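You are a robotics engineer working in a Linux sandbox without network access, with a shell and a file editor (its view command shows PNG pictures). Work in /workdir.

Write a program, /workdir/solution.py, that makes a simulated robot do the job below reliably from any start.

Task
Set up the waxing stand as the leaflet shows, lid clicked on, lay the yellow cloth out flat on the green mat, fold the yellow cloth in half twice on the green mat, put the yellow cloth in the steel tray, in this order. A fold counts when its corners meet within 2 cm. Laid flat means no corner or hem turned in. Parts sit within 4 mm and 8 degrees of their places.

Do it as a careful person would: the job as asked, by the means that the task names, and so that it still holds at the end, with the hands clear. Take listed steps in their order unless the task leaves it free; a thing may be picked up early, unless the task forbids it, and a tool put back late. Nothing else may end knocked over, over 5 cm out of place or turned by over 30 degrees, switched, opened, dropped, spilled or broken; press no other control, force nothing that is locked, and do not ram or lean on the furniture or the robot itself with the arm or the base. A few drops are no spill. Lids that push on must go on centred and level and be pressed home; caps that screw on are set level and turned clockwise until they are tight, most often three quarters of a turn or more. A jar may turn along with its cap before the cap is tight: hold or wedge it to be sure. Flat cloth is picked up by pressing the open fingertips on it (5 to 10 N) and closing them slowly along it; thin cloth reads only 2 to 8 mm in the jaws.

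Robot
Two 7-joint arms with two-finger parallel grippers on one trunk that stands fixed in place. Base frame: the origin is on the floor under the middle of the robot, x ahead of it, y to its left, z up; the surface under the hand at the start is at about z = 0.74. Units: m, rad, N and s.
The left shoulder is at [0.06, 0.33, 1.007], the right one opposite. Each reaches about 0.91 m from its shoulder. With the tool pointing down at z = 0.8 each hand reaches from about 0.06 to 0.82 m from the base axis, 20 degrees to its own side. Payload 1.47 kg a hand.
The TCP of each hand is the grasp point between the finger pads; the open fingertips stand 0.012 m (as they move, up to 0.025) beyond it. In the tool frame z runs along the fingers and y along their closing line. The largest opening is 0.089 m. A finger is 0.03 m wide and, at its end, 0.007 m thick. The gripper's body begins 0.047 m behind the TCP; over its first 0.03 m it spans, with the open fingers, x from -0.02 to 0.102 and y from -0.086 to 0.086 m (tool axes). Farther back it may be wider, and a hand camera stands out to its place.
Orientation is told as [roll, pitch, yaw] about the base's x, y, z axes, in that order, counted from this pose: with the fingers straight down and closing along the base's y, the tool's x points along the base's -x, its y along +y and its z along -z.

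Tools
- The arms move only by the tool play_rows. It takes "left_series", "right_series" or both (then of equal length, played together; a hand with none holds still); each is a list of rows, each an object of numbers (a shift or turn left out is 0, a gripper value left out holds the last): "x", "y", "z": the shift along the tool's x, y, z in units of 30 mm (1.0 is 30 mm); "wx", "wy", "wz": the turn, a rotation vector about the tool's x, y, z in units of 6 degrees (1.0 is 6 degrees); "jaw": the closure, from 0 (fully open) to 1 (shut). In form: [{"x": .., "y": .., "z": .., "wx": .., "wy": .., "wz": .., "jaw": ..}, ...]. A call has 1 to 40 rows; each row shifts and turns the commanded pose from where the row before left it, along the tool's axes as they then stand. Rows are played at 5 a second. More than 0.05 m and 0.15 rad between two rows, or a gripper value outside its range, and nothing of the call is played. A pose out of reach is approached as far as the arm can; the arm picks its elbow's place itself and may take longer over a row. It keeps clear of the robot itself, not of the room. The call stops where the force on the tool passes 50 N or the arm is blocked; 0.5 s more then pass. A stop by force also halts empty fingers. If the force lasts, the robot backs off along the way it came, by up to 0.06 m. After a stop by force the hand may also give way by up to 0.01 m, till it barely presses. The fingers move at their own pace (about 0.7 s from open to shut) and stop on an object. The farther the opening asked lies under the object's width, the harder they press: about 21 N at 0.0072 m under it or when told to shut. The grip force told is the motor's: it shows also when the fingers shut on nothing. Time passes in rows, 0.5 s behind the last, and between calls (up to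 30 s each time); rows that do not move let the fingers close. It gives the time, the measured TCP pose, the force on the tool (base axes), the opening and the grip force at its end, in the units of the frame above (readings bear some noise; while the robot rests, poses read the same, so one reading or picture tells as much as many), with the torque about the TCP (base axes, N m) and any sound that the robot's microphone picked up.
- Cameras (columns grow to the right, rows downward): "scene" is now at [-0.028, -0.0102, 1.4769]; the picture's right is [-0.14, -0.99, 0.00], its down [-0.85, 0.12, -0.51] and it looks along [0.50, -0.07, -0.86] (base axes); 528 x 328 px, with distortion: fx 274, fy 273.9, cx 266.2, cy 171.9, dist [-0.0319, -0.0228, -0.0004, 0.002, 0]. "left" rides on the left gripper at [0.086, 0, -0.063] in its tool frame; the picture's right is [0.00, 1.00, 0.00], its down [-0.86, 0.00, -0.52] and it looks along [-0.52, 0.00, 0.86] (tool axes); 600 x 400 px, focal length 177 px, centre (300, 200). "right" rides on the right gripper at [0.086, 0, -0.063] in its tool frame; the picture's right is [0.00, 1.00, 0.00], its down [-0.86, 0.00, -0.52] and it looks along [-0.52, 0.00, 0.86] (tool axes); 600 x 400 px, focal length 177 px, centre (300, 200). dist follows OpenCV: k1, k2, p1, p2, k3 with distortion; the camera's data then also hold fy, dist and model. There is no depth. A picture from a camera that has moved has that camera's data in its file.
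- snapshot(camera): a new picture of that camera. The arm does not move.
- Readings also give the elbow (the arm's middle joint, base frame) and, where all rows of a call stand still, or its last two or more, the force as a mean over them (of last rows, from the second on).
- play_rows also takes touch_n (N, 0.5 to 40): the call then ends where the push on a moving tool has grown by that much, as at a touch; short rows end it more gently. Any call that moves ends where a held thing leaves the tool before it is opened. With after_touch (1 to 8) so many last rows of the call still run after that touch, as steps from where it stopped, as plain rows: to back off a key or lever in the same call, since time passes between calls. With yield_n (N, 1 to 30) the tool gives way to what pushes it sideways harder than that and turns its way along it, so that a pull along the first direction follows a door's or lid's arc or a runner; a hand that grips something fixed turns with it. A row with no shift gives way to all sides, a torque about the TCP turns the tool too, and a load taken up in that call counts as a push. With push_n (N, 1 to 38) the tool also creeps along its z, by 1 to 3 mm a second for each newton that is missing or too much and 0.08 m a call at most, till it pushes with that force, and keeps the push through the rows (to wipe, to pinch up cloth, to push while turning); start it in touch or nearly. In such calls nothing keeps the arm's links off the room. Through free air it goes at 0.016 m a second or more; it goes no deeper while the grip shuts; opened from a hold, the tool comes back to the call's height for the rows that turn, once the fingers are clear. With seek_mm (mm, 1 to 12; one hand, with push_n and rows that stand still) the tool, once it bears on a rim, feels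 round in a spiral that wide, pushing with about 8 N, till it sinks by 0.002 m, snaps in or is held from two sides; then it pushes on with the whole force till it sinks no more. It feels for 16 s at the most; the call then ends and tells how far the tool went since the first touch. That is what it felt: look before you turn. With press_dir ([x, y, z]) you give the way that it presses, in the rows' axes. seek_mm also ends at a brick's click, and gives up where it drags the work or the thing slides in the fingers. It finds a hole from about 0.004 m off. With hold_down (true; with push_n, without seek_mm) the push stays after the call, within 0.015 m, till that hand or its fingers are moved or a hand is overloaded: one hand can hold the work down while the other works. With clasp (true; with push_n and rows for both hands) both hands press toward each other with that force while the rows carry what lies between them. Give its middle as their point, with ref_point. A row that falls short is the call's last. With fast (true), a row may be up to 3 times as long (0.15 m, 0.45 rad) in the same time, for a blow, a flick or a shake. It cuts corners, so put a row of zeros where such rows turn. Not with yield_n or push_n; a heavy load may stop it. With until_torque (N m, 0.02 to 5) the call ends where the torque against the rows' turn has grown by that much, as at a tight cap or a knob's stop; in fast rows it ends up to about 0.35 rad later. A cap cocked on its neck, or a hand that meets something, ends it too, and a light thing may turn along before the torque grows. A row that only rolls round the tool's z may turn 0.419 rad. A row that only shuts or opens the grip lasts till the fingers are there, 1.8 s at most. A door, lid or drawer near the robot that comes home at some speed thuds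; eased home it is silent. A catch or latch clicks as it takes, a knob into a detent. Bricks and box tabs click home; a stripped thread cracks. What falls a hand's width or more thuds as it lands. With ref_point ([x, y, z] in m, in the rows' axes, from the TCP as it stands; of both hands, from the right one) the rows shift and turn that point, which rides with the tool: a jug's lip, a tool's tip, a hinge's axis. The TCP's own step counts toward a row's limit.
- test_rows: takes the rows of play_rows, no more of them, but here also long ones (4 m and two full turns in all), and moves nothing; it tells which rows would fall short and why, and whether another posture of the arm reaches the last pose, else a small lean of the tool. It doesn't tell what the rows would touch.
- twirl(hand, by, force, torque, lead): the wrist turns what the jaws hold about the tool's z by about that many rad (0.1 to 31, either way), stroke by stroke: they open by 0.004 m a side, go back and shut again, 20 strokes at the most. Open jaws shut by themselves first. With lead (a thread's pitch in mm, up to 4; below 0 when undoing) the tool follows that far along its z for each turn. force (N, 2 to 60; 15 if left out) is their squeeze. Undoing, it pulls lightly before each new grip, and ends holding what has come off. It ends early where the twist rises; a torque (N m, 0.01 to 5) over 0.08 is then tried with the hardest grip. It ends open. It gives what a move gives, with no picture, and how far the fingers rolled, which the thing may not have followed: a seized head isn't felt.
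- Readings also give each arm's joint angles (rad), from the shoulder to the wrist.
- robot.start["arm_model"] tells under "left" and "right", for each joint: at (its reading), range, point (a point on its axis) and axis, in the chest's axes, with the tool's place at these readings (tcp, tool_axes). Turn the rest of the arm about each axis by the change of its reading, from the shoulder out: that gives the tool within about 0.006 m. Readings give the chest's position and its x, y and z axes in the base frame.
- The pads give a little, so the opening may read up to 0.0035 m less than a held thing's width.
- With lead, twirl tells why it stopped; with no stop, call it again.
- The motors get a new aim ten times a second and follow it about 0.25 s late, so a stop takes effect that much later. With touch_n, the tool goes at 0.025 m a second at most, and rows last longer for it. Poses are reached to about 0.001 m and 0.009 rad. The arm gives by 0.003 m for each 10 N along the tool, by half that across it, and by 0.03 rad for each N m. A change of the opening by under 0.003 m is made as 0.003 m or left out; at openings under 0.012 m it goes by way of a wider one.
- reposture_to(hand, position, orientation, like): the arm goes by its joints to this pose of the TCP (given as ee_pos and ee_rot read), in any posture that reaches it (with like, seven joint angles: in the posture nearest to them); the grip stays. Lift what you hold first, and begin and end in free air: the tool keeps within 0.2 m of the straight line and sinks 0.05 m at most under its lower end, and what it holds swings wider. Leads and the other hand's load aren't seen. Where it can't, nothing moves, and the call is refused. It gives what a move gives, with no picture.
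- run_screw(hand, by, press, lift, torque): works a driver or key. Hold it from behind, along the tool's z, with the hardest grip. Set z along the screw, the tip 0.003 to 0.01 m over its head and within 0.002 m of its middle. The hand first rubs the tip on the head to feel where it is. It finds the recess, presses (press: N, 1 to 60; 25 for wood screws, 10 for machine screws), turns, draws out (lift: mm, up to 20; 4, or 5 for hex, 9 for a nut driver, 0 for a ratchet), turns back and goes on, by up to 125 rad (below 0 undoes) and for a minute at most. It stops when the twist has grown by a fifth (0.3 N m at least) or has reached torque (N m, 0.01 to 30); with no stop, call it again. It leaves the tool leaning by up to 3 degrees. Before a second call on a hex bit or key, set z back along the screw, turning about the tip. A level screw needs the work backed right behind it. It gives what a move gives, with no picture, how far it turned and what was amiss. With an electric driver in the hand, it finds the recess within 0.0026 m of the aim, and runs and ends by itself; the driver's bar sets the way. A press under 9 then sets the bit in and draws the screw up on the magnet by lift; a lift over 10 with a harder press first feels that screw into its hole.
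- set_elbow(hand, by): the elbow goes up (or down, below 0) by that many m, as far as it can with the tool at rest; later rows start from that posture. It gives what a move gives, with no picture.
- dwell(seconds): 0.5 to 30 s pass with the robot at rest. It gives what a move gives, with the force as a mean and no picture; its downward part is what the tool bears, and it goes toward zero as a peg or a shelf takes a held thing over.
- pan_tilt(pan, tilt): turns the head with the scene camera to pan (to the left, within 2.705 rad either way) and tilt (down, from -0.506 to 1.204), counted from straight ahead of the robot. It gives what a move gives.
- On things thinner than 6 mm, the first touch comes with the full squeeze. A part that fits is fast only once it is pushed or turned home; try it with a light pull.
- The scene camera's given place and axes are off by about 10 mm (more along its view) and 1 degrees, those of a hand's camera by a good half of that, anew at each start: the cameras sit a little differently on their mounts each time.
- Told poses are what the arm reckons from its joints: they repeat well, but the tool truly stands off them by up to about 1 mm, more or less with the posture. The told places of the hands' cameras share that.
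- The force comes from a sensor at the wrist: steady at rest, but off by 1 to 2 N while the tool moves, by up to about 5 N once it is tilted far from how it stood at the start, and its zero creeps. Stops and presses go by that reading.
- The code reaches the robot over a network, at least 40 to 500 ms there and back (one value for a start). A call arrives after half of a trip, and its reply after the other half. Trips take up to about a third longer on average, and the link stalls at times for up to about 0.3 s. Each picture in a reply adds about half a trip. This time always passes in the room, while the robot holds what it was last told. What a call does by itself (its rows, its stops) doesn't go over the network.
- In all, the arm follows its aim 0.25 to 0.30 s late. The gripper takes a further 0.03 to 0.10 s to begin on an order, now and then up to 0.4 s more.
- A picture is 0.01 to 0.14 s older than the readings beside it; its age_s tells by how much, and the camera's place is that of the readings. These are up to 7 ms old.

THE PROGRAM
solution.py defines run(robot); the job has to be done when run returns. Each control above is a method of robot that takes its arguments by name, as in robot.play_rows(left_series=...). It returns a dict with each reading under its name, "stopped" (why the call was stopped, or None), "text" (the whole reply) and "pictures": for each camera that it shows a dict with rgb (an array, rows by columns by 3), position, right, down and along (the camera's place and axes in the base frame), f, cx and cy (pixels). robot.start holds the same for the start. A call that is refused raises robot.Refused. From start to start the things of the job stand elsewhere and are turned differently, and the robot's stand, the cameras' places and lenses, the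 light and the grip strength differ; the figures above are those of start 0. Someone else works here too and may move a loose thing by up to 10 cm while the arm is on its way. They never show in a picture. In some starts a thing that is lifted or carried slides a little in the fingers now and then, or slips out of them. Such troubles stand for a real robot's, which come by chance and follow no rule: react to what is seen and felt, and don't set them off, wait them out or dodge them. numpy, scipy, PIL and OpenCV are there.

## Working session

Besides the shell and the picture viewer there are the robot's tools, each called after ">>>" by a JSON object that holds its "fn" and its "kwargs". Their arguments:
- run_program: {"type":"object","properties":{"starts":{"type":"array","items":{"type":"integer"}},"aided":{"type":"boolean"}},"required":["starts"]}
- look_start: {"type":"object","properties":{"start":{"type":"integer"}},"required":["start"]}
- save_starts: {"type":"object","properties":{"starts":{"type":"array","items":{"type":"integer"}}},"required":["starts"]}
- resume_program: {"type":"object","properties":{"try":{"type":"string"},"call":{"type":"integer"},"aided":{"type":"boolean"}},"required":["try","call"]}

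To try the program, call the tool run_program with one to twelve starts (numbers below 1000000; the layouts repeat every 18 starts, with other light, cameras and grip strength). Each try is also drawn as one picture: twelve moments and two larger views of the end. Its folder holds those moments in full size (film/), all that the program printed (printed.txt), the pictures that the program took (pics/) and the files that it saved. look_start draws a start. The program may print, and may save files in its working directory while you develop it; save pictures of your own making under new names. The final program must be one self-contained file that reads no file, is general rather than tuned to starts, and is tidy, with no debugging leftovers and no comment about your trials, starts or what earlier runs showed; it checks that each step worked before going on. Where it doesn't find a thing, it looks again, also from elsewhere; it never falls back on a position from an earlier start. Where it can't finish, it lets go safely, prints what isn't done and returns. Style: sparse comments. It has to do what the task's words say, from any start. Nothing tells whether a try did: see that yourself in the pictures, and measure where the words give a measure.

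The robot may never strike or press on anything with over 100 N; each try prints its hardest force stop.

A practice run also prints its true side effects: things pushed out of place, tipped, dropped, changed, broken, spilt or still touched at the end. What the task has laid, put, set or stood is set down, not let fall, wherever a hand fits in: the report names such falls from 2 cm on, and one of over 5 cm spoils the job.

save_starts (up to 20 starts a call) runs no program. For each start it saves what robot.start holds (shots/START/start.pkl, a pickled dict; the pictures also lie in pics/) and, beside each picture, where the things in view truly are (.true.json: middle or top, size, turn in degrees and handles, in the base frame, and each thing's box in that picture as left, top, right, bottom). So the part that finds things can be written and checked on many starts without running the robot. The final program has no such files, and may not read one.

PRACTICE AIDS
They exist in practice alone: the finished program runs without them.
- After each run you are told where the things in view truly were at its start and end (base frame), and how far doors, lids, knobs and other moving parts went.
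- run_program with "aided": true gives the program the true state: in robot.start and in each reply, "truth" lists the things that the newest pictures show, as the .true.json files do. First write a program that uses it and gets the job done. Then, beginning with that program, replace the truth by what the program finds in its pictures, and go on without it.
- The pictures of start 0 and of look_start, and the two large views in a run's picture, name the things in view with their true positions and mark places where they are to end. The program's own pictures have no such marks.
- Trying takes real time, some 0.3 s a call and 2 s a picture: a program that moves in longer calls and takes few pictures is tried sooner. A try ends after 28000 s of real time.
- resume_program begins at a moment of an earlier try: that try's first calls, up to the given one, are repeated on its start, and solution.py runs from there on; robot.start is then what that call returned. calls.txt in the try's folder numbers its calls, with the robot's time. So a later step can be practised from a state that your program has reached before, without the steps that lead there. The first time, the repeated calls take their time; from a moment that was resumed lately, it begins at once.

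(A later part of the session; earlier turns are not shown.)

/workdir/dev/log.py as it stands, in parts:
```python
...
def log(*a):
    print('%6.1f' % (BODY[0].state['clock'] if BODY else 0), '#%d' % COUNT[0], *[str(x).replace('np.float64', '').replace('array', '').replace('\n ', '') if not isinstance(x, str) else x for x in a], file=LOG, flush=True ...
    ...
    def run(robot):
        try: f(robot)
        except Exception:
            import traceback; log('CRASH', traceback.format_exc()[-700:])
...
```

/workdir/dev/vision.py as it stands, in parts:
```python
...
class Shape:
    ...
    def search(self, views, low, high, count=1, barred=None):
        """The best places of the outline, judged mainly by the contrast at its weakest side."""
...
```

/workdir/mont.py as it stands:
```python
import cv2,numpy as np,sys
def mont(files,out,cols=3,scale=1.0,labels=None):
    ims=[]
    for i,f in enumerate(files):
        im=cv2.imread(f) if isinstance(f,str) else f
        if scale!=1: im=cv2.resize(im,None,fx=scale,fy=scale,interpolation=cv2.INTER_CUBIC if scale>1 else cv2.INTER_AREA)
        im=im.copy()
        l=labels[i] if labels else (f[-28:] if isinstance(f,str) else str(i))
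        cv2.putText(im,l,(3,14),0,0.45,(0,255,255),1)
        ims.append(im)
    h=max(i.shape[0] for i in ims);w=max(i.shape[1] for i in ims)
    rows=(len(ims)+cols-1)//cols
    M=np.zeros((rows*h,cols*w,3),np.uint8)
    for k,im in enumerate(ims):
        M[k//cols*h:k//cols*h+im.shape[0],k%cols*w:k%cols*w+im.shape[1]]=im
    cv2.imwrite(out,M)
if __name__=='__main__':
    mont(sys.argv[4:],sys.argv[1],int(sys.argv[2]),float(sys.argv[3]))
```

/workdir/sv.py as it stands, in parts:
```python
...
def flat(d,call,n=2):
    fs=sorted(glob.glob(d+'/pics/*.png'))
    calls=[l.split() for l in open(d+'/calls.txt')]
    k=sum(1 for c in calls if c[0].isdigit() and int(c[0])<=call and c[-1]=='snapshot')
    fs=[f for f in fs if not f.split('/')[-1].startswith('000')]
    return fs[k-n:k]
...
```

```bash
cd /workdir && cat > f3.py <<'E'
import glob,re,sys,numpy as np
C=lambda l:np.array(eval(re.search(r'\[\[.*\]\]',l).group(0)))
for f in sorted(glob.glob('runs/%s_*/log.txt'%sys.argv[1])):
    L=open(f).read().split('\n'); order=None
    for i,l in enumerate(L):
        if ' heap ' in l and not any('stow' in m for m in L[i-30:i]): order=None
        if ' fold 2 ' in l:
            o=C([m for m in L[:i] if 'TRUE' in m and '[[' in m][-1])
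            order=sorted(range(4),key=lambda k:(o[k,1]<o[:,1].mean(),-o[k,2]))
            g=lambda o:' '.join('(%3d,%4d,%3d)'%(*((o[k]-o.mean(0))[:2]*1000).round(),(o[k,2]-0.743)*1000) for k in order)
            print(f[5:-8],[m.split('STAGE')[1] for m in L[:9] if 'w2' in m],re.search(r'\] (left|right) \S{3,5}',l).group(0),'\n   before',g(o)); on=1
        if not order: continue
        if ' lifted ' in l and on: print('      ',l.split('lifted')[1],end='')
        if ' lengths ' in l and on: print(' ',l.split('lengths')[1].replace('.',''),end='')
        if 'TRUE hang' in l and on: print('\n   hang  ',g(C(l)),end='')
        m=re.search(r'STAGE (fold2|tray) open (0\.\d+) (\[.*?\])',l)
        if m:
            t=[x for x in L[:i] if 'TRUE' in x and '[[' in x][-1]; o=C(t); on=0
            nxt=[x for x in L[i+1:i+4] if 'STAGE over' in x]
            print('\n'*(m.group(1)=='fold2')+'   %-6s'%m.group(1),g(o) if t.split()[0]==l.split()[0] else '', 'max',max(eval(m.group(3))), nxt[0].split('over')[1] if nxt else '')
        if 'STAGE rough' in l: order=None
E
python3 f3.py 114; for s in 1 2; do sed -n '/flat? 1.025/,/STAGE fold1/p' runs/114_start$s/log.txt | cut -c1-210; done; grep -A3 "passed its limit" runs/114_start5/log.txt | cut -c1-300; grep -B8 "passed its limit" runs/114_start5/log.txt | cut -c1-200
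```

```text
114_start0 [' w2 0.036'] ] right 0.1 
   before ( -2, 159,  5) (  2, 157,  1) ( -1,-157,  3) (  1,-160,  1)
        [0.0032, 0.0021]   left [149 143]   right [150 143]   left [145 141]   right [133 131]
   hang   (  1,  31, 32) ( -2,  13, 20) (  5, -31, 38) ( -5, -14, 19)
   hang   (  1,  30, 33) ( -1,  17, 21) (  6, -34, 37) ( -5, -14, 19)
   fold2  ( -6,  -3,  7) ( -5,   3,  2) ( 16,  -4,  1) ( -7,   4,  1) max 24  [ 2.  8. 11.  5.] 0.268
   tray    max 40  [-5. -5. 21. -6.] 0.26
114_start10 [' w2 0.054'] ] right 0.1 
   before (  8, 161,  4) (  8, 157,  1) (-10,-158,  1) ( -7,-159,  1)
        [0.0096, 0.0024]   left [140 132]   right [127 143]   left [137 130]   right [137 123]
   hang   (-37,  21, 40) ( -2,  35,  1) (-22,   3, 30) ( 60, -60,  1)
   hang   (-54,  50, 41) (  5, -29,  1) (-35,  26, 30) ( 85, -46,  1)
   fold2  (-59, -27,  4) ( 37,  29,  9) (-59,  -8,  1) ( 82,   5,  0) max 145  [ 45.  -5.   1. -19.] 0.335
114_start11 [' w2 0.036'] ] right 0.1 
   before (  0, 159,  2) (  0, 158,  1) ( -1,-160,  4) (  1,-157,  1)
        [0.0029, 0.0016]   left [153 150]   right [143 149]   left [136 142]   right [133 135]
   hang   (  9,   6, 24) ( -8,  22, 22) (  8, -12, 26) (-10, -16, 22)
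   hang   ( 10,   5, 24) ( -8,  19, 20) (  8, -10, 25) (-10, -13, 22)
   fold2  (  3,   0,  4) ( -9,   3,  7) ( 11,  -4,  1) ( -5,   2,  5) max 21  [ 6.  4.  9. -6.] 0.264
   tray    max 18  [  0.  -8.   8. -10.] 0.249
114_start13 [' w2 0.054'] ] left 0.1 
   before ( -4, 157,  1) (  3, 151,  1) (  1,-151,  1) (  0,-157,  1)
        [0.0023, 0.0023]   left [131 126]   right [144 136]   left [117 136]   right [123 126]
   hang   ( -5,  21, 48) ( 15,  26, 18) (-10, -17, 44) (  0, -31, 52)
   hang   ( -5,  21, 49) ( 15,  30, 20) (-10, -17, 42) (  1, -33, 49)
   fold2  (  2,  -7,  5) ( 17,  13,  3) (-11,  -2,  4) ( -9,  -5,  1) max 32  [  9.  18.  10. -18.] 0.266
114_start15 [' w2 0.036'] ] left 0.1 
   before ( -6, 158,  1) (  0, 159,  1) (  1,-160,  1) (  7,-158,  1)
        [0.002, 0.0015]   left [136 137]   right [138 148]   left [140 122]   right [150 133]
   hang   (  0,  12, 34) ( -8,   9, 32) ( -6, -10, 33) ( 13, -11,  5)
   hang   (  0,  11, 33) ( -8,   7, 32) ( -8,  -8, 33) ( 14,  -9,  6)
   fold2  ( -1,  -5,  3) ( -9,  -7,  1) ( -2,  -9,  1) ( 14,  22,  3) max 37  [-7. -7. 35. -3.] 0.284
114_start17 [' w2 0.054'] ] left 0.039 
   before (  1, 161,  2) ( -3, 158,  1) (  0,-158,  1) (  2,-160,  1)
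        [0.0024, 0.0064]   left [139 139]   right [136 140]   left [131 133]   right [131 137]
   hang   ( -1,   6, 22) (  4,  10,  8) ( -3,  -8, 20) (  1,  -8,  6)
   hang   ( -3,   5, 40) (  0,  10, 23) (  4,  -8, 36) (  0,  -7, 21)
   fold2  ( -2,  -9,  4) (  1,   8,  4) (  1,  -8,  1) (  1,   8,  3) max 17  [ 1.  7. 17.  3.] 0.27

   fold2  ( -2, -13,  5) (  1,   9,  5) (  1,  -5,  1) (  2,  10,  3) max 23  [ 5.  3. 17.  4.] 0.27
114_start3 [' w2 0.054'] ] right 0.1 
   before (  9, 157,  1) ( 12, 159,  1) (-10,-159,  2) (-10,-157,  1)
        [0.0027, 0.0075]   left [133 146]   right [138 138]   left [134 124]   right [130 132]
   hang   (  8,  11, 30) ( -2,   4, 23) ( -2, -20, 35) ( -5,   6, 24)
   hang   (  8,  14, 31) ( -2,   5, 23) ( -2, -28, 35) ( -5,   8, 24)
   fold2  ( 10,  -7, 11) (  5,   2,  9) (  1,  -3,  1) (-17,   8,  6) max 31  [20. -3.  9. -3.] 0.284

   fold2  (  0, -18,  7) (  2,  -3,  5) ( 10,   7,  1) (-11,  15,  7) max 35  [20. -6. 23. -1.] 0.285
114_start9 [' w2 0.036'] ] right 0.1 
   before ( -5, 157,  2) (  3, 159,  1) (  1,-158,  3) (  2,-158,  2)
        [0.0025, 0.002]   left [155 151]   right [139 146]   left [139 141]   right [135 129]
   hang   ( -1,  15, 32) (  0,  14, 21) (  0, -16, 33) (  0, -13, 20)
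   hang   ( -3,  14, 33) ( -1,  13, 21) (  2, -15, 32) (  2, -11, 20)
   fold2  (  7,  -7,  6) (  8,   5,  5) (-10,  -2,  1) ( -5,   5,  1) max 19  [10. 16. 10.  1.] 0.275

   fold2  (  1, -15,  6) (  8,   7,  6) ( -7,   1,  1) ( -3,   6,  2) max 23  [13.  8. 16.  3.] 0.278
 360.7 #146 flat? 1.025 [4. 3. 3. 2.] [[-3. -3. -4.][-6. -2. -0.]] True
 370.6 #149   imbalance [ 0.11 -0.07] [(9.4), (8.5)]
 379.5 #150 pinched [(([0.5676, 0.1805, 0.7703]), ([-0.  , -0.01]), 0.0071), (([ 0.5704, -0.109 ,  0.7691]), ([ 0., -0.]), 0.0021)]
 381.8 #151 lifted [0.0021, 0.0021]
 381.8 #151    TRUE  [[0.438, -0.126, 0.745], [0.436, 0.192, 0.745], [0.714, 0.187, 0.745], [0.697, -0.128, 0.744]] open 0.87 top 0.768 d01 12 23 30 02 13 [318, 278, 315, 259, 417, 413]
 381.8 #152   lengths left [144. 132.]
 381.8 #152    TRUE  [[0.438, -0.126, 0.745], [0.436, 0.192, 0.745], [0.714, 0.187, 0.745], [0.697, -0.128, 0.744]] open 0.87 top 0.768 d01 12 23 30 02 13 [318, 278, 315, 259, 417, 413]
 381.8 #153   lengths right [128. 133.]
 381.8 #153    TRUE  [[0.438, -0.126, 0.745], [0.436, 0.192, 0.745], [0.714, 0.187, 0.745], [0.697, -0.128, 0.744]] open 0.87 top 0.768 d01 12 23 30 02 13 [318, 278, 315, 259, 417, 413]
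 386.4 #155    TRUE hang [[0.572, -0.124, 0.78], [0.573, 0.192, 0.78], [0.576, 0.179, 0.752], [0.594, -0.13, 0.786]] open 0.1 top 0.931 d01 12 23 30 02 13 [316, 31, 311, 24, 304, 323]
 390.4 #157    TRUE hang [[0.402, -0.125, 0.781], [0.405, 0.191, 0.781], [0.408, 0.178, 0.752], [0.425, -0.13, 0.787]] open 0.1 top 0.932 d01 12 23 30 02 13 [316, 32, 310, 24, 304, 322]
 403.4 #164 survey 0.531 True blunt [6. 4. 9. 6.] sides [309. 168. 314. 149.]
 403.4 #164    TRUE  [[0.461, -0.125, 0.747], [0.459, 0.193, 0.745], [0.432, 0.18, 0.744], [0.467, -0.135, 0.744]] open 0.51 top 0.756 d01 12 23 30 02 13 [318, 30, 317, 12, 306, 328]
 403.4 #164 STAGE fold1 open 0.51 [318, 30, 317, 12, 306, 328] xy [318, 30, 317, 12, 306, 328] z [3, 1, 0, 0] top 12
 253.4 #120 flat? 1.025 [4. 2. 3. 4.] [[-3. -3. -2.][-3. -2. -5.]] True
 260.4 #123   imbalance [0.26 0.13] [(8.3), (8.0)]
 261.9 #124   imbalance [0.06 0.08] [(9.4), (9.1)]
 264.9 #125 pinched [(([0.5174, 0.1822, 0.7688]), ([ 0., -0.]), 0.0088), (([ 0.5175, -0.1081,  0.7693]), ([0.  , 0.01]), 0.0096)]
 267.5 #127 lifted [0.0085, 0.0096]
 267.5 #127    TRUE  [[0.385, -0.123, 0.744], [0.384, 0.195, 0.744], [0.655, 0.195, 0.744], [0.658, -0.122, 0.745]] open 0.88 top 0.776 d01 12 23 30 02 13 [318, 271, 317, 273, 417, 419]
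 267.5 #128   lengths left [133. 132.]
 267.5 #128    TRUE  [[0.385, -0.123, 0.744], [0.384, 0.195, 0.744], [0.655, 0.195, 0.744], [0.658, -0.122, 0.745]] open 0.88 top 0.776 d01 12 23 30 02 13 [318, 271, 317, 273, 417, 419]
 267.5 #129   lengths right [140. 129.]
 267.5 #129    TRUE  [[0.385, -0.123, 0.744], [0.384, 0.195, 0.744], [0.655, 0.195, 0.744], [0.658, -0.122, 0.745]] open 0.88 top 0.776 d01 12 23 30 02 13 [318, 271, 317, 273, 417, 419]
 270.4 #131    TRUE hang [[0.514, -0.124, 0.781], [0.515, 0.193, 0.778], [0.513, 0.194, 0.77], [0.527, -0.118, 0.767]] open 0.09 top 0.926 d01 12 23 30 02 13 [317, 8, 312, 20, 318, 311]
 273.3 #133    TRUE hang [[0.372, -0.125, 0.783], [0.38, 0.192, 0.777], [0.378, 0.193, 0.768], [0.391, -0.118, 0.77]] open 0.1 top 0.926 d01 12 23 30 02 13 [317, 9, 311, 24, 318, 310]
 284.5 #140 survey 0.554 True blunt [3. 3. 4. 8.] sides [315. 166. 312. 165.]
 284.5 #140    TRUE  [[0.446, -0.122, 0.745], [0.447, 0.196, 0.745], [0.426, 0.196, 0.744], [0.422, -0.12, 0.744]] open 0.53 top 0.754 d01 12 23 30 02 13 [318, 21, 316, 24, 319, 317]
 284.5 #140 STAGE fold1 open 0.53 [318, 21, 316, 24, 319, 317] xy [318, 21, 316, 24, 319, 317] z [1, 1, 0, 0] top 10
 188.1 #80    >> play_rows ['stopped in row 3 (left hand): the force on the tool passed its limit at 52 N (the readings are from after the stop); the commanded pose is now the measured one']
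 188.1 #80       was left (([ 0.4 ,  0.03, -0.02,  2.46, -0.  ,  0.64, -1.19]), ([0.4399, 0.1781, 0.8262])) now [ 0.41 -0.01 -0.    2.54 -0.01  0.58 -1.14] [0.4185 0.1761 0.8189] [ 0.03   -0.0048] [-4.   0.8 -1.3]
 188.1 #80       was right (([ 0.05,  0.14,  0.49,  2.34, -0.11,  0.67, -0.96]), ([ 0.4392, -0.1022,  0.8253])) now [ 0.06  0.1   0.51  2.42 -0.09  0.6  -0.94] [ 0.4181 -0.0998  0.8185] [0.026 0.017] [ 5.4  4.1 -0.9]
 188.1 #80 STAGE slipped open_up the cloth slipped out of the fingers
 160.2 #68   imbalance [0.08] [(8.9)]
 168.2 #69 pinched [(([ 0.4909, -0.009 ,  0.7687]), ([ 0., -0.]), 0.0032)]
 169.6 #70 lifted [0.0018]
 169.6 #70    TRUE  [[0.518, 0.045, 0.744], [0.64, 0.227, 0.762], [0.464, -0.013, 0.753], [0.62, -0.134, 0.744]] open 0.48 top 0.811 d01 12 23 30 02 13 [220, 298, 198, 206, 80, 362]
 177.7 #74 hanging 0.283 room 0.026 -0.5 [(0.1), (0.3)]
 177.7 #74    TRUE  [[0.74, 0.191, 0.784], [0.742, 0.186, 0.993], [0.739, -0.115, 1.011], [0.758, -0.116, 0.77]] open 0.1 top 1.044 d01 12 23 30 02 13 [209, 302, 242, 308, 381, 376]
 186.8 #79 laid
 186.8 #79    TRUE  [[0.676, 0.166, 0.744], [0.43, 0.186, 0.763], [0.433, -0.115, 0.775], [0.688, -0.11, 0.744]] open 0.72 top 0.813 d01 12 23 30 02 13 [248, 301, 257, 276, 373, 393]
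 188.1 #80    >> play_rows ['stopped in row 3 (left hand): the force on the tool passed its limit at 52 N (the readings are from after the stop); the commanded pose is now the measured one']
```

```bash
cd /workdir && python3 - <<'E'
import glob,re,subprocess
from sv import flat
import cv2
args=[]
for s in [0,11,13,15,17,3,9,10]:
    L=open(f'runs/114_start{s}/log.txt').read().split('\n')
    l=[m for m in L if 'STAGE fold2' in m][0]; args.append(f'114_{s}:'+l.split()[1][1:])
print(args)
subprocess.run(['python3','sv.py','4','0.85']+args)
E
```

```text
['114_0:159', '114_11:163', '114_13:237', '114_15:158', '114_17:187', '114_3:179', '114_9:188', '114_10:178']
```

View /workdir/v/a.png

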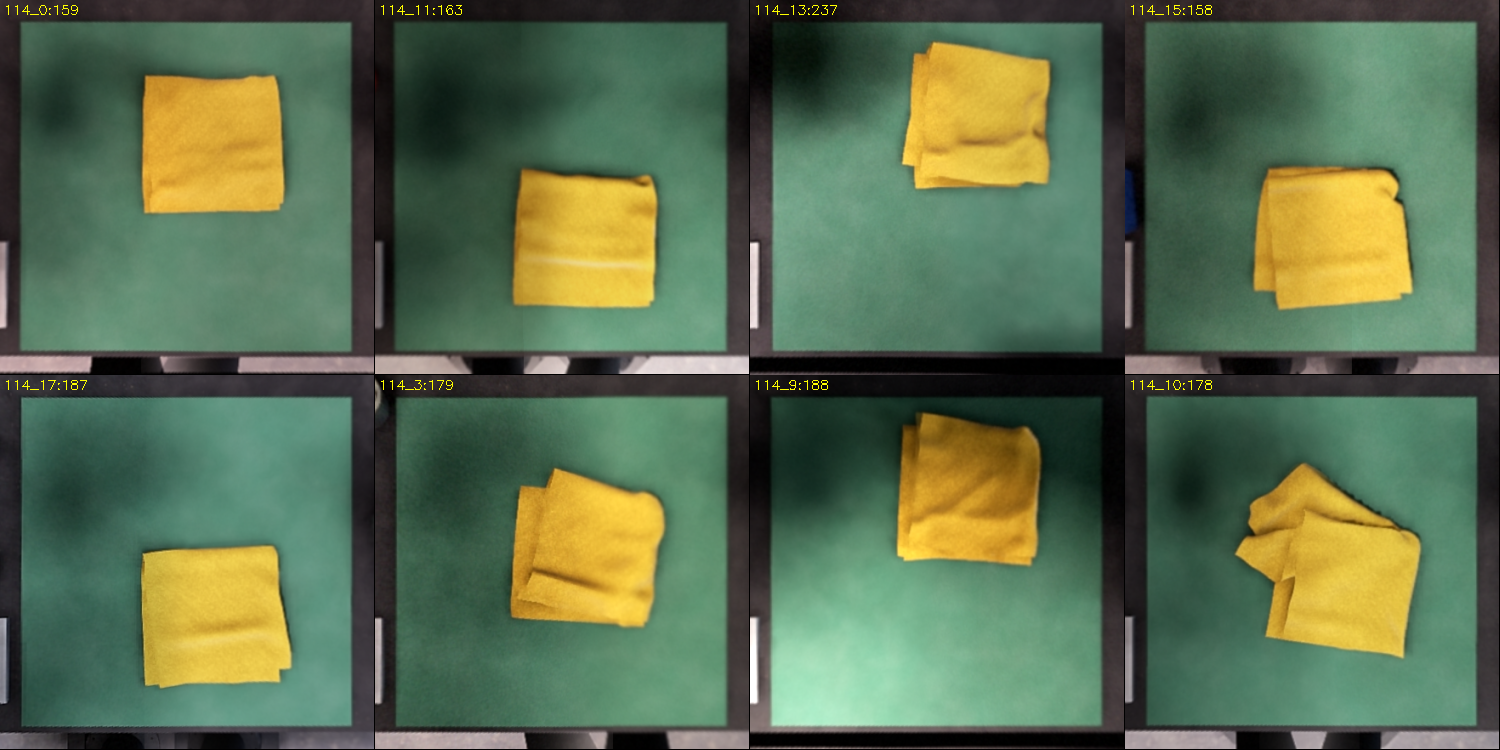

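```bash
cd /workdir && python3 -c "import mujoco" 2>&1 | tail -1; for s in 0 9 11 15 13 17 3 10; do echo "== $s"; sed -n '/ fold 2 /,/ lifted /p' runs/114_start$s/log.txt | grep -E "imbalance|pinched|>>|rocked" | sed -E 's/^ *([0-9.]+) #[0-9]+ +/\1 /; s/imbalance //; s/STAGE rocked.*/ROCKED/' | cut -c1-150 | tr '\n' '|' | cut -c1-900; echo; done
python3 - <<'E'
import glob,cv2,re
from mont import mont
from sv import flat
ims=[];names=[]
for s in [0,9,11,15,13,17]:
    d='runs/114_start%d'%s; L=open(d+'/log.txt').read().split('\n')
    i=[k for k,l in enumerate(L) if ' fold 2 ' in l][0]
    near=re.search(r'\] (left|right) ',L[i]).group(1); far='left' if near=='right' else 'right'
    ls=[[m for m in L[i:] if 'STAGE rocked' in m][0]]+[m for m in L[i:] if 'lengths '+near in m][:2]+[m for m in L[i:] if 'lengths '+far in m][1:2]
    for l in ls:
        f=flat(d,int(l.split()[1][1:]),1)[0]
        ims.append(cv2.imread(f)[140:310,170:430]); names.append('%d '%s+f[-13:])
mont(ims,'v/a.png',4,1.4,names)
E
```

```text
== 0
252.1 [0.08] [(6.7)]|266.5 [-0.37] [(6.4)]|267.9 [-0.26] [(6.3)]|269.4 [0.62] [(6.0)]|270.9 [-0.67] [(4.7)]|272.3 [0.35] [(6.0)]|273.8 ROCKED|276.1 [0.33 0.29] [(6.2), (5.9)]|277.6 [ 0.24 -0.57] [(5.9), (6.9)]|279.1 [0.05 0.26] [(6.4), (7.1)]|280.6 [0.05 0.11] [(6.4), (7.1)]|288.2 pinched [(([ 0.4203, -0.0659,  0.7721]), ([0.41, 0.01]), 0.0036), (([ 0.5413, -0.0659,  0.77  ]), ([-0.09,  0.01]), 0.0027)]|

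== 9
294.1 [-1.] [(4.3)]|295.5 [0.39] [(5.9)]|296.9 [0.71] [(6.2)]|298.3 [-0.26] [(6.9)]|299.7 [-0.11] [(4.8)]|313.9 [0.3] [(5.5)]|315.3 [0.27] [(6.6)]|316.7 [-0.37] [(5.5)]|318.1 [0.53] [(5.7)]|319.5 [-0.47] [(5.4)]|320.9 ROCKED|323.1 [0.79 0.61] [(4.7), (5.7)]|324.5 [-0.46 -0.67] [(8.9), (7.0)]|325.9 [-0.19 -0.17] [(8.1), (6.9)]|333.7 pinched [(([ 0.3956, -0.1127,  0.7728]), ([0.4 , 0.01]), 0.0028), (([ 0.5205, -0.116 ,  0.7702]), ([-0.09, -0.01]), 0.0048)]|

== 11
303.5 [-0.57] [(5.9)]|305.4 [-0.28] [(5.4)]|307.1 [0.25] [(5.5)]|308.9 [-0.01] [(7.3)]|324.8 [-0.78] [(5.6)]|326.6 [1.] [(5.5)]|328.5 [-0.14] [(5.2)]|328.5 ROCKED|331.6 [-0.62 -0.32] [(6.4), (6.6)]|333.3 [ 0.38 -0.27] [(6.6), (8.3)]|335.1 [ 0.15 -0.33] [(6.5), (8.3)]|336.9 [-0.56  0.14] [(8.3), (6.6)]|338.8 [-0.26 -0.  ] [(6.6), (7.0)]|349.8 pinched [(([ 0.4604, -0.059 ,  0.7722]), ([ 0.41, -0.02]), 0.0036), (([ 0.5849, -0.0622,  0.7704]), ([-0.1 ,  0.01]), 0.006)]|

== 15
265.8 [-0.41] [(6.3)]|267.5 [0.32] [(5.0)]|269.0 [0.5] [(6.3)]|270.6 [-0.59] [(6.0)]|272.2 [0.42] [(4.7)]|288.4 [0.38] [(5.8)]|289.9 [0.67] [(5.9)]|291.5 [-0.67] [(6.4)]|293.1 [0.11] [(6.4)]|293.1 ROCKED|295.7 [-1.    0.28] [(6.1), (6.5)]|297.4 [0.61 0.34] [(6.0), (7.6)]|298.9 [-0.12  0.21] [(7.2), (7.4)]|303.1 pinched [(([ 0.5193, -0.0156,  0.7727]), ([ 0.41, -0.01]), 0.002), (([ 0.6415, -0.0124,  0.7697]), ([-0.09, -0.01]), 0.0015)]|

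== 13
402.6 [0.34] [(6.4)]|404.0 [0.32] [(6.7)]|405.5 [-0.22] [(5.9)]|420.3 [-1.] [(5.1)]|421.7 [0.56] [(6.7)]|423.2 [0.45] [(6.8)]|424.7 [0.38] [(6.1)]|426.2 [0.3] [(6.2)]|427.7 ROCKED|429.9 [0.15 0.39] [(6.5), (6.0)]|431.4 [ 0.34 -0.09] [(7.2), (7.7)]|432.9 [ 0.28 -0.5 ] [(7.3), (6.5)]|434.4 [ 0.14 -0.13] [(8.2), (7.5)]|443.3 pinched [(([ 0.3985, -0.2164,  0.7731]), ([0.4, 0. ]), 0.007), (([ 0.5232, -0.2139,  0.77  ]), ([-0.09, -0.  ]), 0.0082)]|

== 17
306.4 [0.9] [(6.5)]|308.4 [-0.06] [(6.2)]|322.4 [-0.29] [(6.5)]|323.9 [-0.29] [(6.4)]|325.5 [0.36] [(5.8)]|327.0 [0.43] [(5.7)]|328.5 [0.37] [(5.6)]|330.5 ROCKED|332.9 [-0.87  0.06] [(5.9), (6.0)]|334.4 [0.03 0.21] [(6.7), (7.1)]|343.4 pinched [(([ 0.5682, -0.0635,  0.7728]), ([ 0.4, -0. ]), 0.0027), (([ 0.6969, -0.0561,  0.7697]), ([-0.03,  0.  ]), 0.0072)]|

== 3
323.1 [0.05] [(5.5)]|337.9 [0.26] [(5.6)]|339.5 [0.38] [(5.7)]|341.2 [-0.2] [(5.3)]|341.2 ROCKED|343.8 [ 1.   -0.05] [(5.9), (5.5)]|346.0 [ 0.8  -0.12] [(7.1), (7.0)]|347.7 [ 1.  -0.2] [(6.1), (7.0)]|349.4 [1.   0.11] [(5.8), (9.1)]|351.0 [0.93 0.29] [(7.1), (5.8)]|362.1 pinched [(([0.4318, 0.0944, 0.7725]), ([0.41, 0.06]), 0.0027), (([0.5569, 0.0919, 0.7706]), ([-0.1, -0. ]), 0.0085)]|

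== 10
323.2 [-0.19] [(6.0)]|337.5 [-0.38] [(6.2)]|339.0 [-0.54] [(4.5)]|340.6 [0.09] [(5.6)]|340.6 ROCKED|343.0 [ 0.02 -0.15] [(6.4), (6.1)]|348.6 pinched [(([ 0.437 , -0.0002,  0.7723]), ([ 0.41, -0.01]), 0.0104), (([ 0.5607, -0.0152,  0.7715]), ([-0.09,  0.01]), 0.0028)]|
```

View /workdir/v/a.png

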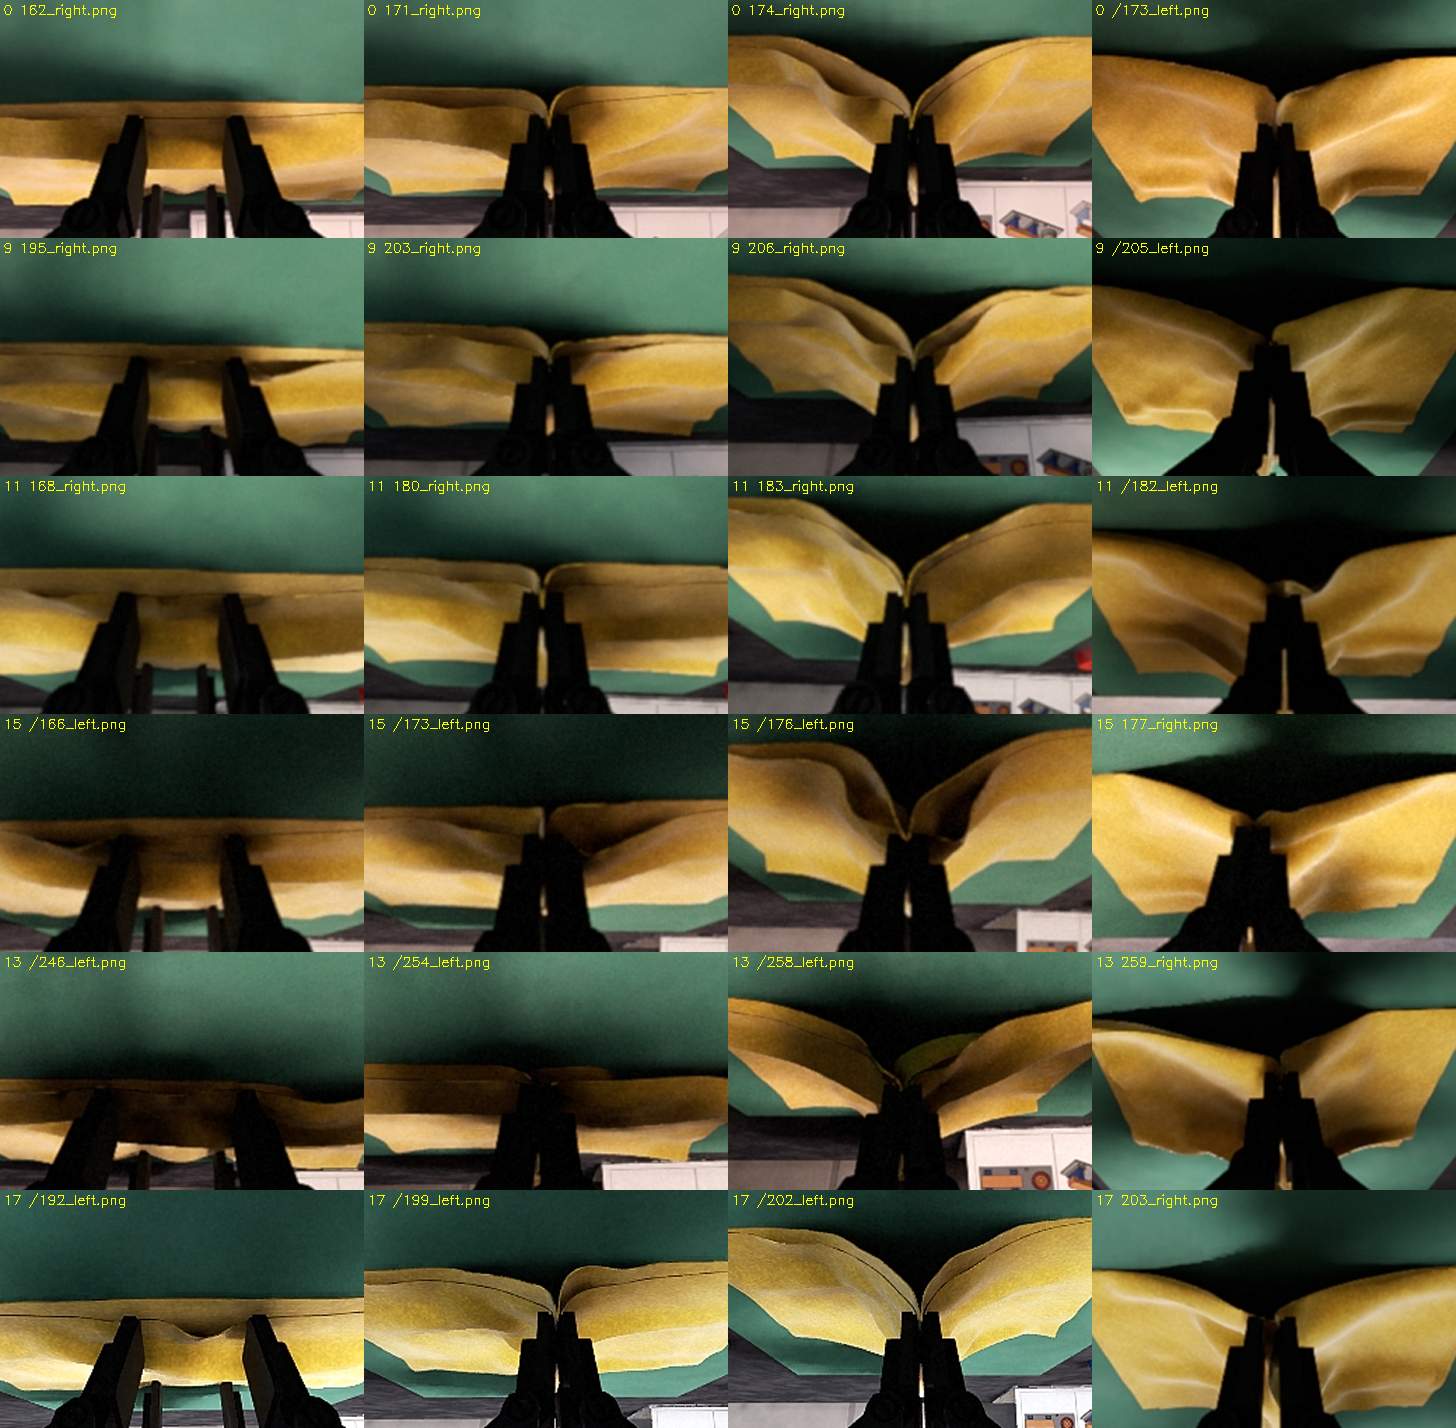

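```bash
cd /workdir && for v in 4 5 6 7; do echo "--- v$v"; awk '/def fold_again|def fold_twice|def fold\(/{p=1} /def stow|def find_tray|def put_down/{p=0} p' dev/cloth_v$v.py | grep -A26 -E "def fold_again" | cut -c1-190; done; cat dev/run_var.py dev/run_x.py dev/run_tail.py| head -50; for r in $(ls -d runs/0[89]*_start* runs/10[0-6]*); do n=$(grep -cE "VARIANT|scoop|fold 2|STAGE fold2" $r/log.txt 2>/dev/null); [ "$n" != "0" ] && echo $r $(grep -E "VARIANT|STAGE fold2" $r/log.txt | cut -c10-80 | tr '\n' ' '); done
```

```text
--- v4
    def fold_again(self, seen, back=0.0, lean=0.4, inset=0.002, width=0.044):
        body = self.body
        meets = seen.corners(begin=0.015, end=0.07)[1]
        hem, fold = (meets[2] + meets[3]) / 2, (meets[0] + meets[1]) / 2
        left = unit(meets[1] + meets[2] - meets[0] - meets[3])
        ahead, middle = -across(left), (hem + fold) / 2
        hem, fold = seen.crossing(middle, -ahead), seen.crossing(middle, ahead)
        near, far = HANDS if fold[1] < 0 and fold[0] > 0.6 or fold[1] < -0.15 else HANDS[::-1]
        log('fold 2', hem, fold, near)
        pinches = {h: Pinch.inside(p, left, -width / 2, width / 2, SIDE[h] * np.pi, True) for h, p in ((near, hem), (far, fold - 0.013 * ahead))}
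        jaws = {h: jaw_for(width) for h in HANDS}
        edge = Pose(at(hem + (inset + 0.015 * np.cos(lean)) * ahead, LYING + 0.015 * np.sin(lean)), own_yaw(near, hem, bearing(ahead)), lean * ahead)
        poses = {near: edge.shifted(-(fingertip(width) + 0.003) * edge.R[:, 2]), far: self.pinch_pose(far, pinches[far], LYING + 0.004, self.site.cloud())}
        if back:
            self.aside(far)
            flat = Pose(at(hem + (inset + 0.015 - back) * ahead, LYING + 0.004 + fingertip(width)), edge.yaw)
            self.press({near: flat}, {near: jaws[near]}, 5)
            self.level_pads({near: jaws[near]}, 5)
            self.drag({near: back * ahead}, {near: [jaws[near]] * 3}, 5)
            rocked = swung(body.aim[near], lean * ahead).shifted(at(-0.015 * (1 - np.cos(lean)) * ahead, 0.015 * np.sin(lean)))
            self.slide({near: rocked}, {near: [jaws[near]] * 6}, 6)
            self.press({far: poses[far]}, jaws, 7)
        else:
            self.press(poses, jaws, 7)
        self.site.look(near)
        if not self.gather(pinches, 7):
            self.let_go(*HANDS)
--- v5
    def fold_again(self, seen, lean=0.4, inset=0.002, width=0.044):
        meets = seen.corners(begin=0.015, end=0.07)[1]
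        hem, fold = (meets[2] + meets[3]) / 2, (meets[0] + meets[1]) / 2
        left = unit(meets[1] + meets[2] - meets[0] - meets[3])
        ahead, middle = -across(left), (hem + fold) / 2
        hem, fold = seen.crossing(middle, -ahead), seen.crossing(middle, ahead)
        near, far = HANDS if fold[1] < 0 and fold[0] > 0.6 or fold[1] < -0.15 else HANDS[::-1]
        log('fold 2', hem, fold, near)
        pinches = {h: Pinch.around(p, left, width, SIDE[h] * np.pi) for h, p in ((near, hem), (far, fold - 0.013 * ahead))}
        edge = Pose(at(hem + (inset + 0.015 * np.cos(lean)) * ahead, LYING + 0.015 * np.sin(lean)), own_yaw(near, hem, bearing(ahead)), lean * ahead)
        poses = {near: edge.shifted(-(fingertip(width) + 0.003) * edge.R[:, 2]), far: self.pinch_pose(far, pinches[far], LYING + 0.004, self.site.cloud())}
        self.press(poses, {h: jaw_for(width) for h in HANDS}, 7)
        if not (self.gather(pinches, 7) and self.even_out(-left, 0.002)):
            return False
        self.fold(-left, middle - 0.08 * left)
        return True

--- v6
    def fold_again(self, seen, lean=0.4, inset=0.002, width=0.044):
        meets = seen.corners(begin=0.015, end=0.07)[1]
        hem, fold = (meets[2] + meets[3]) / 2, (meets[0] + meets[1]) / 2
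        left = unit(meets[1] + meets[2] - meets[0] - meets[3])
        ahead, middle = -across(left), (hem + fold) / 2
        hem, fold = seen.crossing(middle, -ahead), seen.crossing(middle, ahead)
        near, far = HANDS if fold[1] < 0 and fold[0] > 0.6 or fold[1] < -0.15 else HANDS[::-1]
        log('fold 2', hem, fold, near)
        pinches = {h: Pinch.around(p, left, width, SIDE[h] * np.pi) for h, p in ((near, hem), (far, fold - 0.013 * ahead))}
        edge = Pose(at(hem + (inset + 0.015 * np.cos(lean)) * ahead, LYING + 0.015 * np.sin(lean)), own_yaw(near, hem, bearing(ahead)), lean * ahead)
        poses = {near: edge.shifted(-(fingertip(width) + 0.003) * edge.R[:, 2]), far: self.pinch_pose(far, pinches[far], LYING + 0.004, self.site.cloud())}
        self.press(poses, {h: jaw_for(width) for h in HANDS}, 7)
        if not (self.gather(pinches, 7) and self.even_out(-left, 0.002)):
            return False
        self.fold(-left, middle - 0.08 * left)
        return True

--- v7
    def fold_again(self, seen, lean=0.4, inset=0.013, width=0.045):
        meets = seen.corners(begin=0.015, end=0.07)[1]
        hem, fold = (meets[2] + meets[3]) / 2, (meets[0] + meets[1]) / 2
        left = unit(meets[1] + meets[2] - meets[0] - meets[3])
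        ahead = -across(left)
        hem, fold = seen.crossing(hem, -ahead), seen.crossing(fold, ahead)
        near, far = HANDS if fold[1] < 0 and fold[0] > 0.6 or fold[1] < -0.15 else HANDS[::-1]
        log('fold 2', hem, fold, near)
        pinches = {h: Pinch.around(p, left, width, SIDE[h] * np.pi) for h, p in ((near, hem + inset * ahead), (far, fold - inset * ahead))}
        edge = Pose(at(hem + (inset + 0.015 * np.cos(lean)) * ahead, LYING + 0.015 * np.sin(lean)), own_yaw(near, hem, bearing(ahead)), lean * ahead)
        poses = {near: edge.shifted(-(fingertip(width) + 0.004) * edge.R[:, 2]), far: self.pinch_pose(far, pinches[far], LYING + 0.006, self.site.cloud())}
        self.press(poses, {h: jaw_for(width) for h in HANDS}, 8)
        if not (self.gather(pinches, 8) and self.parted_evenly(left)):
            return False
        self.fold(-left, (hem + fold) / 2 - 0.08 * left)
        return True

    def fold_twice(self, seen):
        """Gives the outline that is left, and whether it is that of the cloth folded twice."""
        for step, before, after in ((self.fold_once, 0.88, CLOTH), (self.fold_again, 0.44, CLOTH / 2)):
            for _ in range(3):
                done = self.attempt(step, seen)
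                seen = self.survey(); stage('fold1' if after == CLOTH else 'fold2')
                if done or seen.share < before:
                    break
            if not (seen and self.is_folded(seen, after)):
                return seen, False
@guarded
def run(robot):
    b,site,c=resume(robot,'038_start0')
    seen=c.survey()
    assert c.relay(seen,VAR)
    c.survey()
@guarded
def run(robot):
    b,site,c=resume(robot,'098_start9'); checkpoint(site,'')
    seen=c.survey(); c.tray=np.array([0.418,-0.461,-0.124])
    c.aside('left')
    if variant()%2: c.attempt(c.stow2,seen)
    else: c.attempt(c.stow,seen,0.031)
    c.look_at('right',c.tray,-3); stage('tray')
@guarded
def run(robot):
    b,site,c=calibrated(robot)
    k=[0,1,2,3,8,9,10,11,12,13,15,17].index(START[0])
    P=np.pi
    seq=[[1.4+P,0.8+P,1.4],[1.4,1.4+P,1.4],[2.0+P,1.4+P,0.8],[2.2,1.4,1.4+P]][k%4]
    c.aside('left')
    inward=c.take_heap()
    base=b.aim['right'].yaw+np.pi/2-bearing(inward)
    def peek(c):
        p=b.aim['right'].p
        site.travel('left',Pose([p[0],p[1]+0.2,0.95],np.pi/2,(0,-1.0)),floor=0.95)
        refresh('left'); log('peek',p[:2]); cloth_truth()
        c.aside('left')
    HOOK.append(peek)
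    for twist in seq:
        tail=c.trail(base+twist)
        seen=c.look_at('left',tail,np.pi/2)
        if seen: c.corner_pinch('left',seen,[0,1],0)
        c.aside('left')
runs/080_start4 VARIANT 0
runs/081_start4 VARIANT 1
runs/082_start4 VARIANT 2
runs/083_start4 VARIANT 3
runs/084_start4 VARIANT 4
runs/085_start4 VARIANT 5
runs/086_start4 VARIANT 6
runs/087_start4 VARIANT 7
runs/088_start1 1 STAGE fold2 open 0.26 [18, 21, 28, 31, 36, 16] xy [18, 21, 28, 31, 36
runs/089_start1 2 STAGE fold2 open 0.28 [38, 52, 21, 4, 23, 36] xy [37, 52, 21, 3, 22,
runs/098_start0 56 STAGE fold2 open 0.33 [79, 79, 141, 8, 135, 86] xy [79, 79, 140, 8,
runs/098_start12 64 STAGE fold2 open 0.3 [130, 21, 42, 80, 110, 57] xy [130, 21, 41, 80,
runs/098_start2 55 STAGE fold2 open 0.29 [80, 13, 97, 24, 93, 84] xy [80, 13, 97, 24, 9
runs/098_start9 21 STAGE fold2 open 0.27 [62, 111, 18, 32, 50, 93] xy [62, 111, 18, 32,
runs/099_start9 8 STAGE fold2 open 0.29 [60, 95, 5, 108, 113, 91] xy [60, 95, 4, 108, 1
runs/101_start9 4 STAGE fold2 open 0.12 [38, 61, 82, 7, 82, 34] xy [35, 52, 68, 7, 66,
runs/102_start9 7 STAGE fold2 open 0.26 [3, 4, 6, 7, 2, 10] xy [3, 4, 6, 7, 1, 10] z [0
runs/103_start9 VARIANT 0
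runs/104_start9 VARIANT 1
runs/105_start9 VARIANT 0
runs/106_start9 VARIANT 1
```

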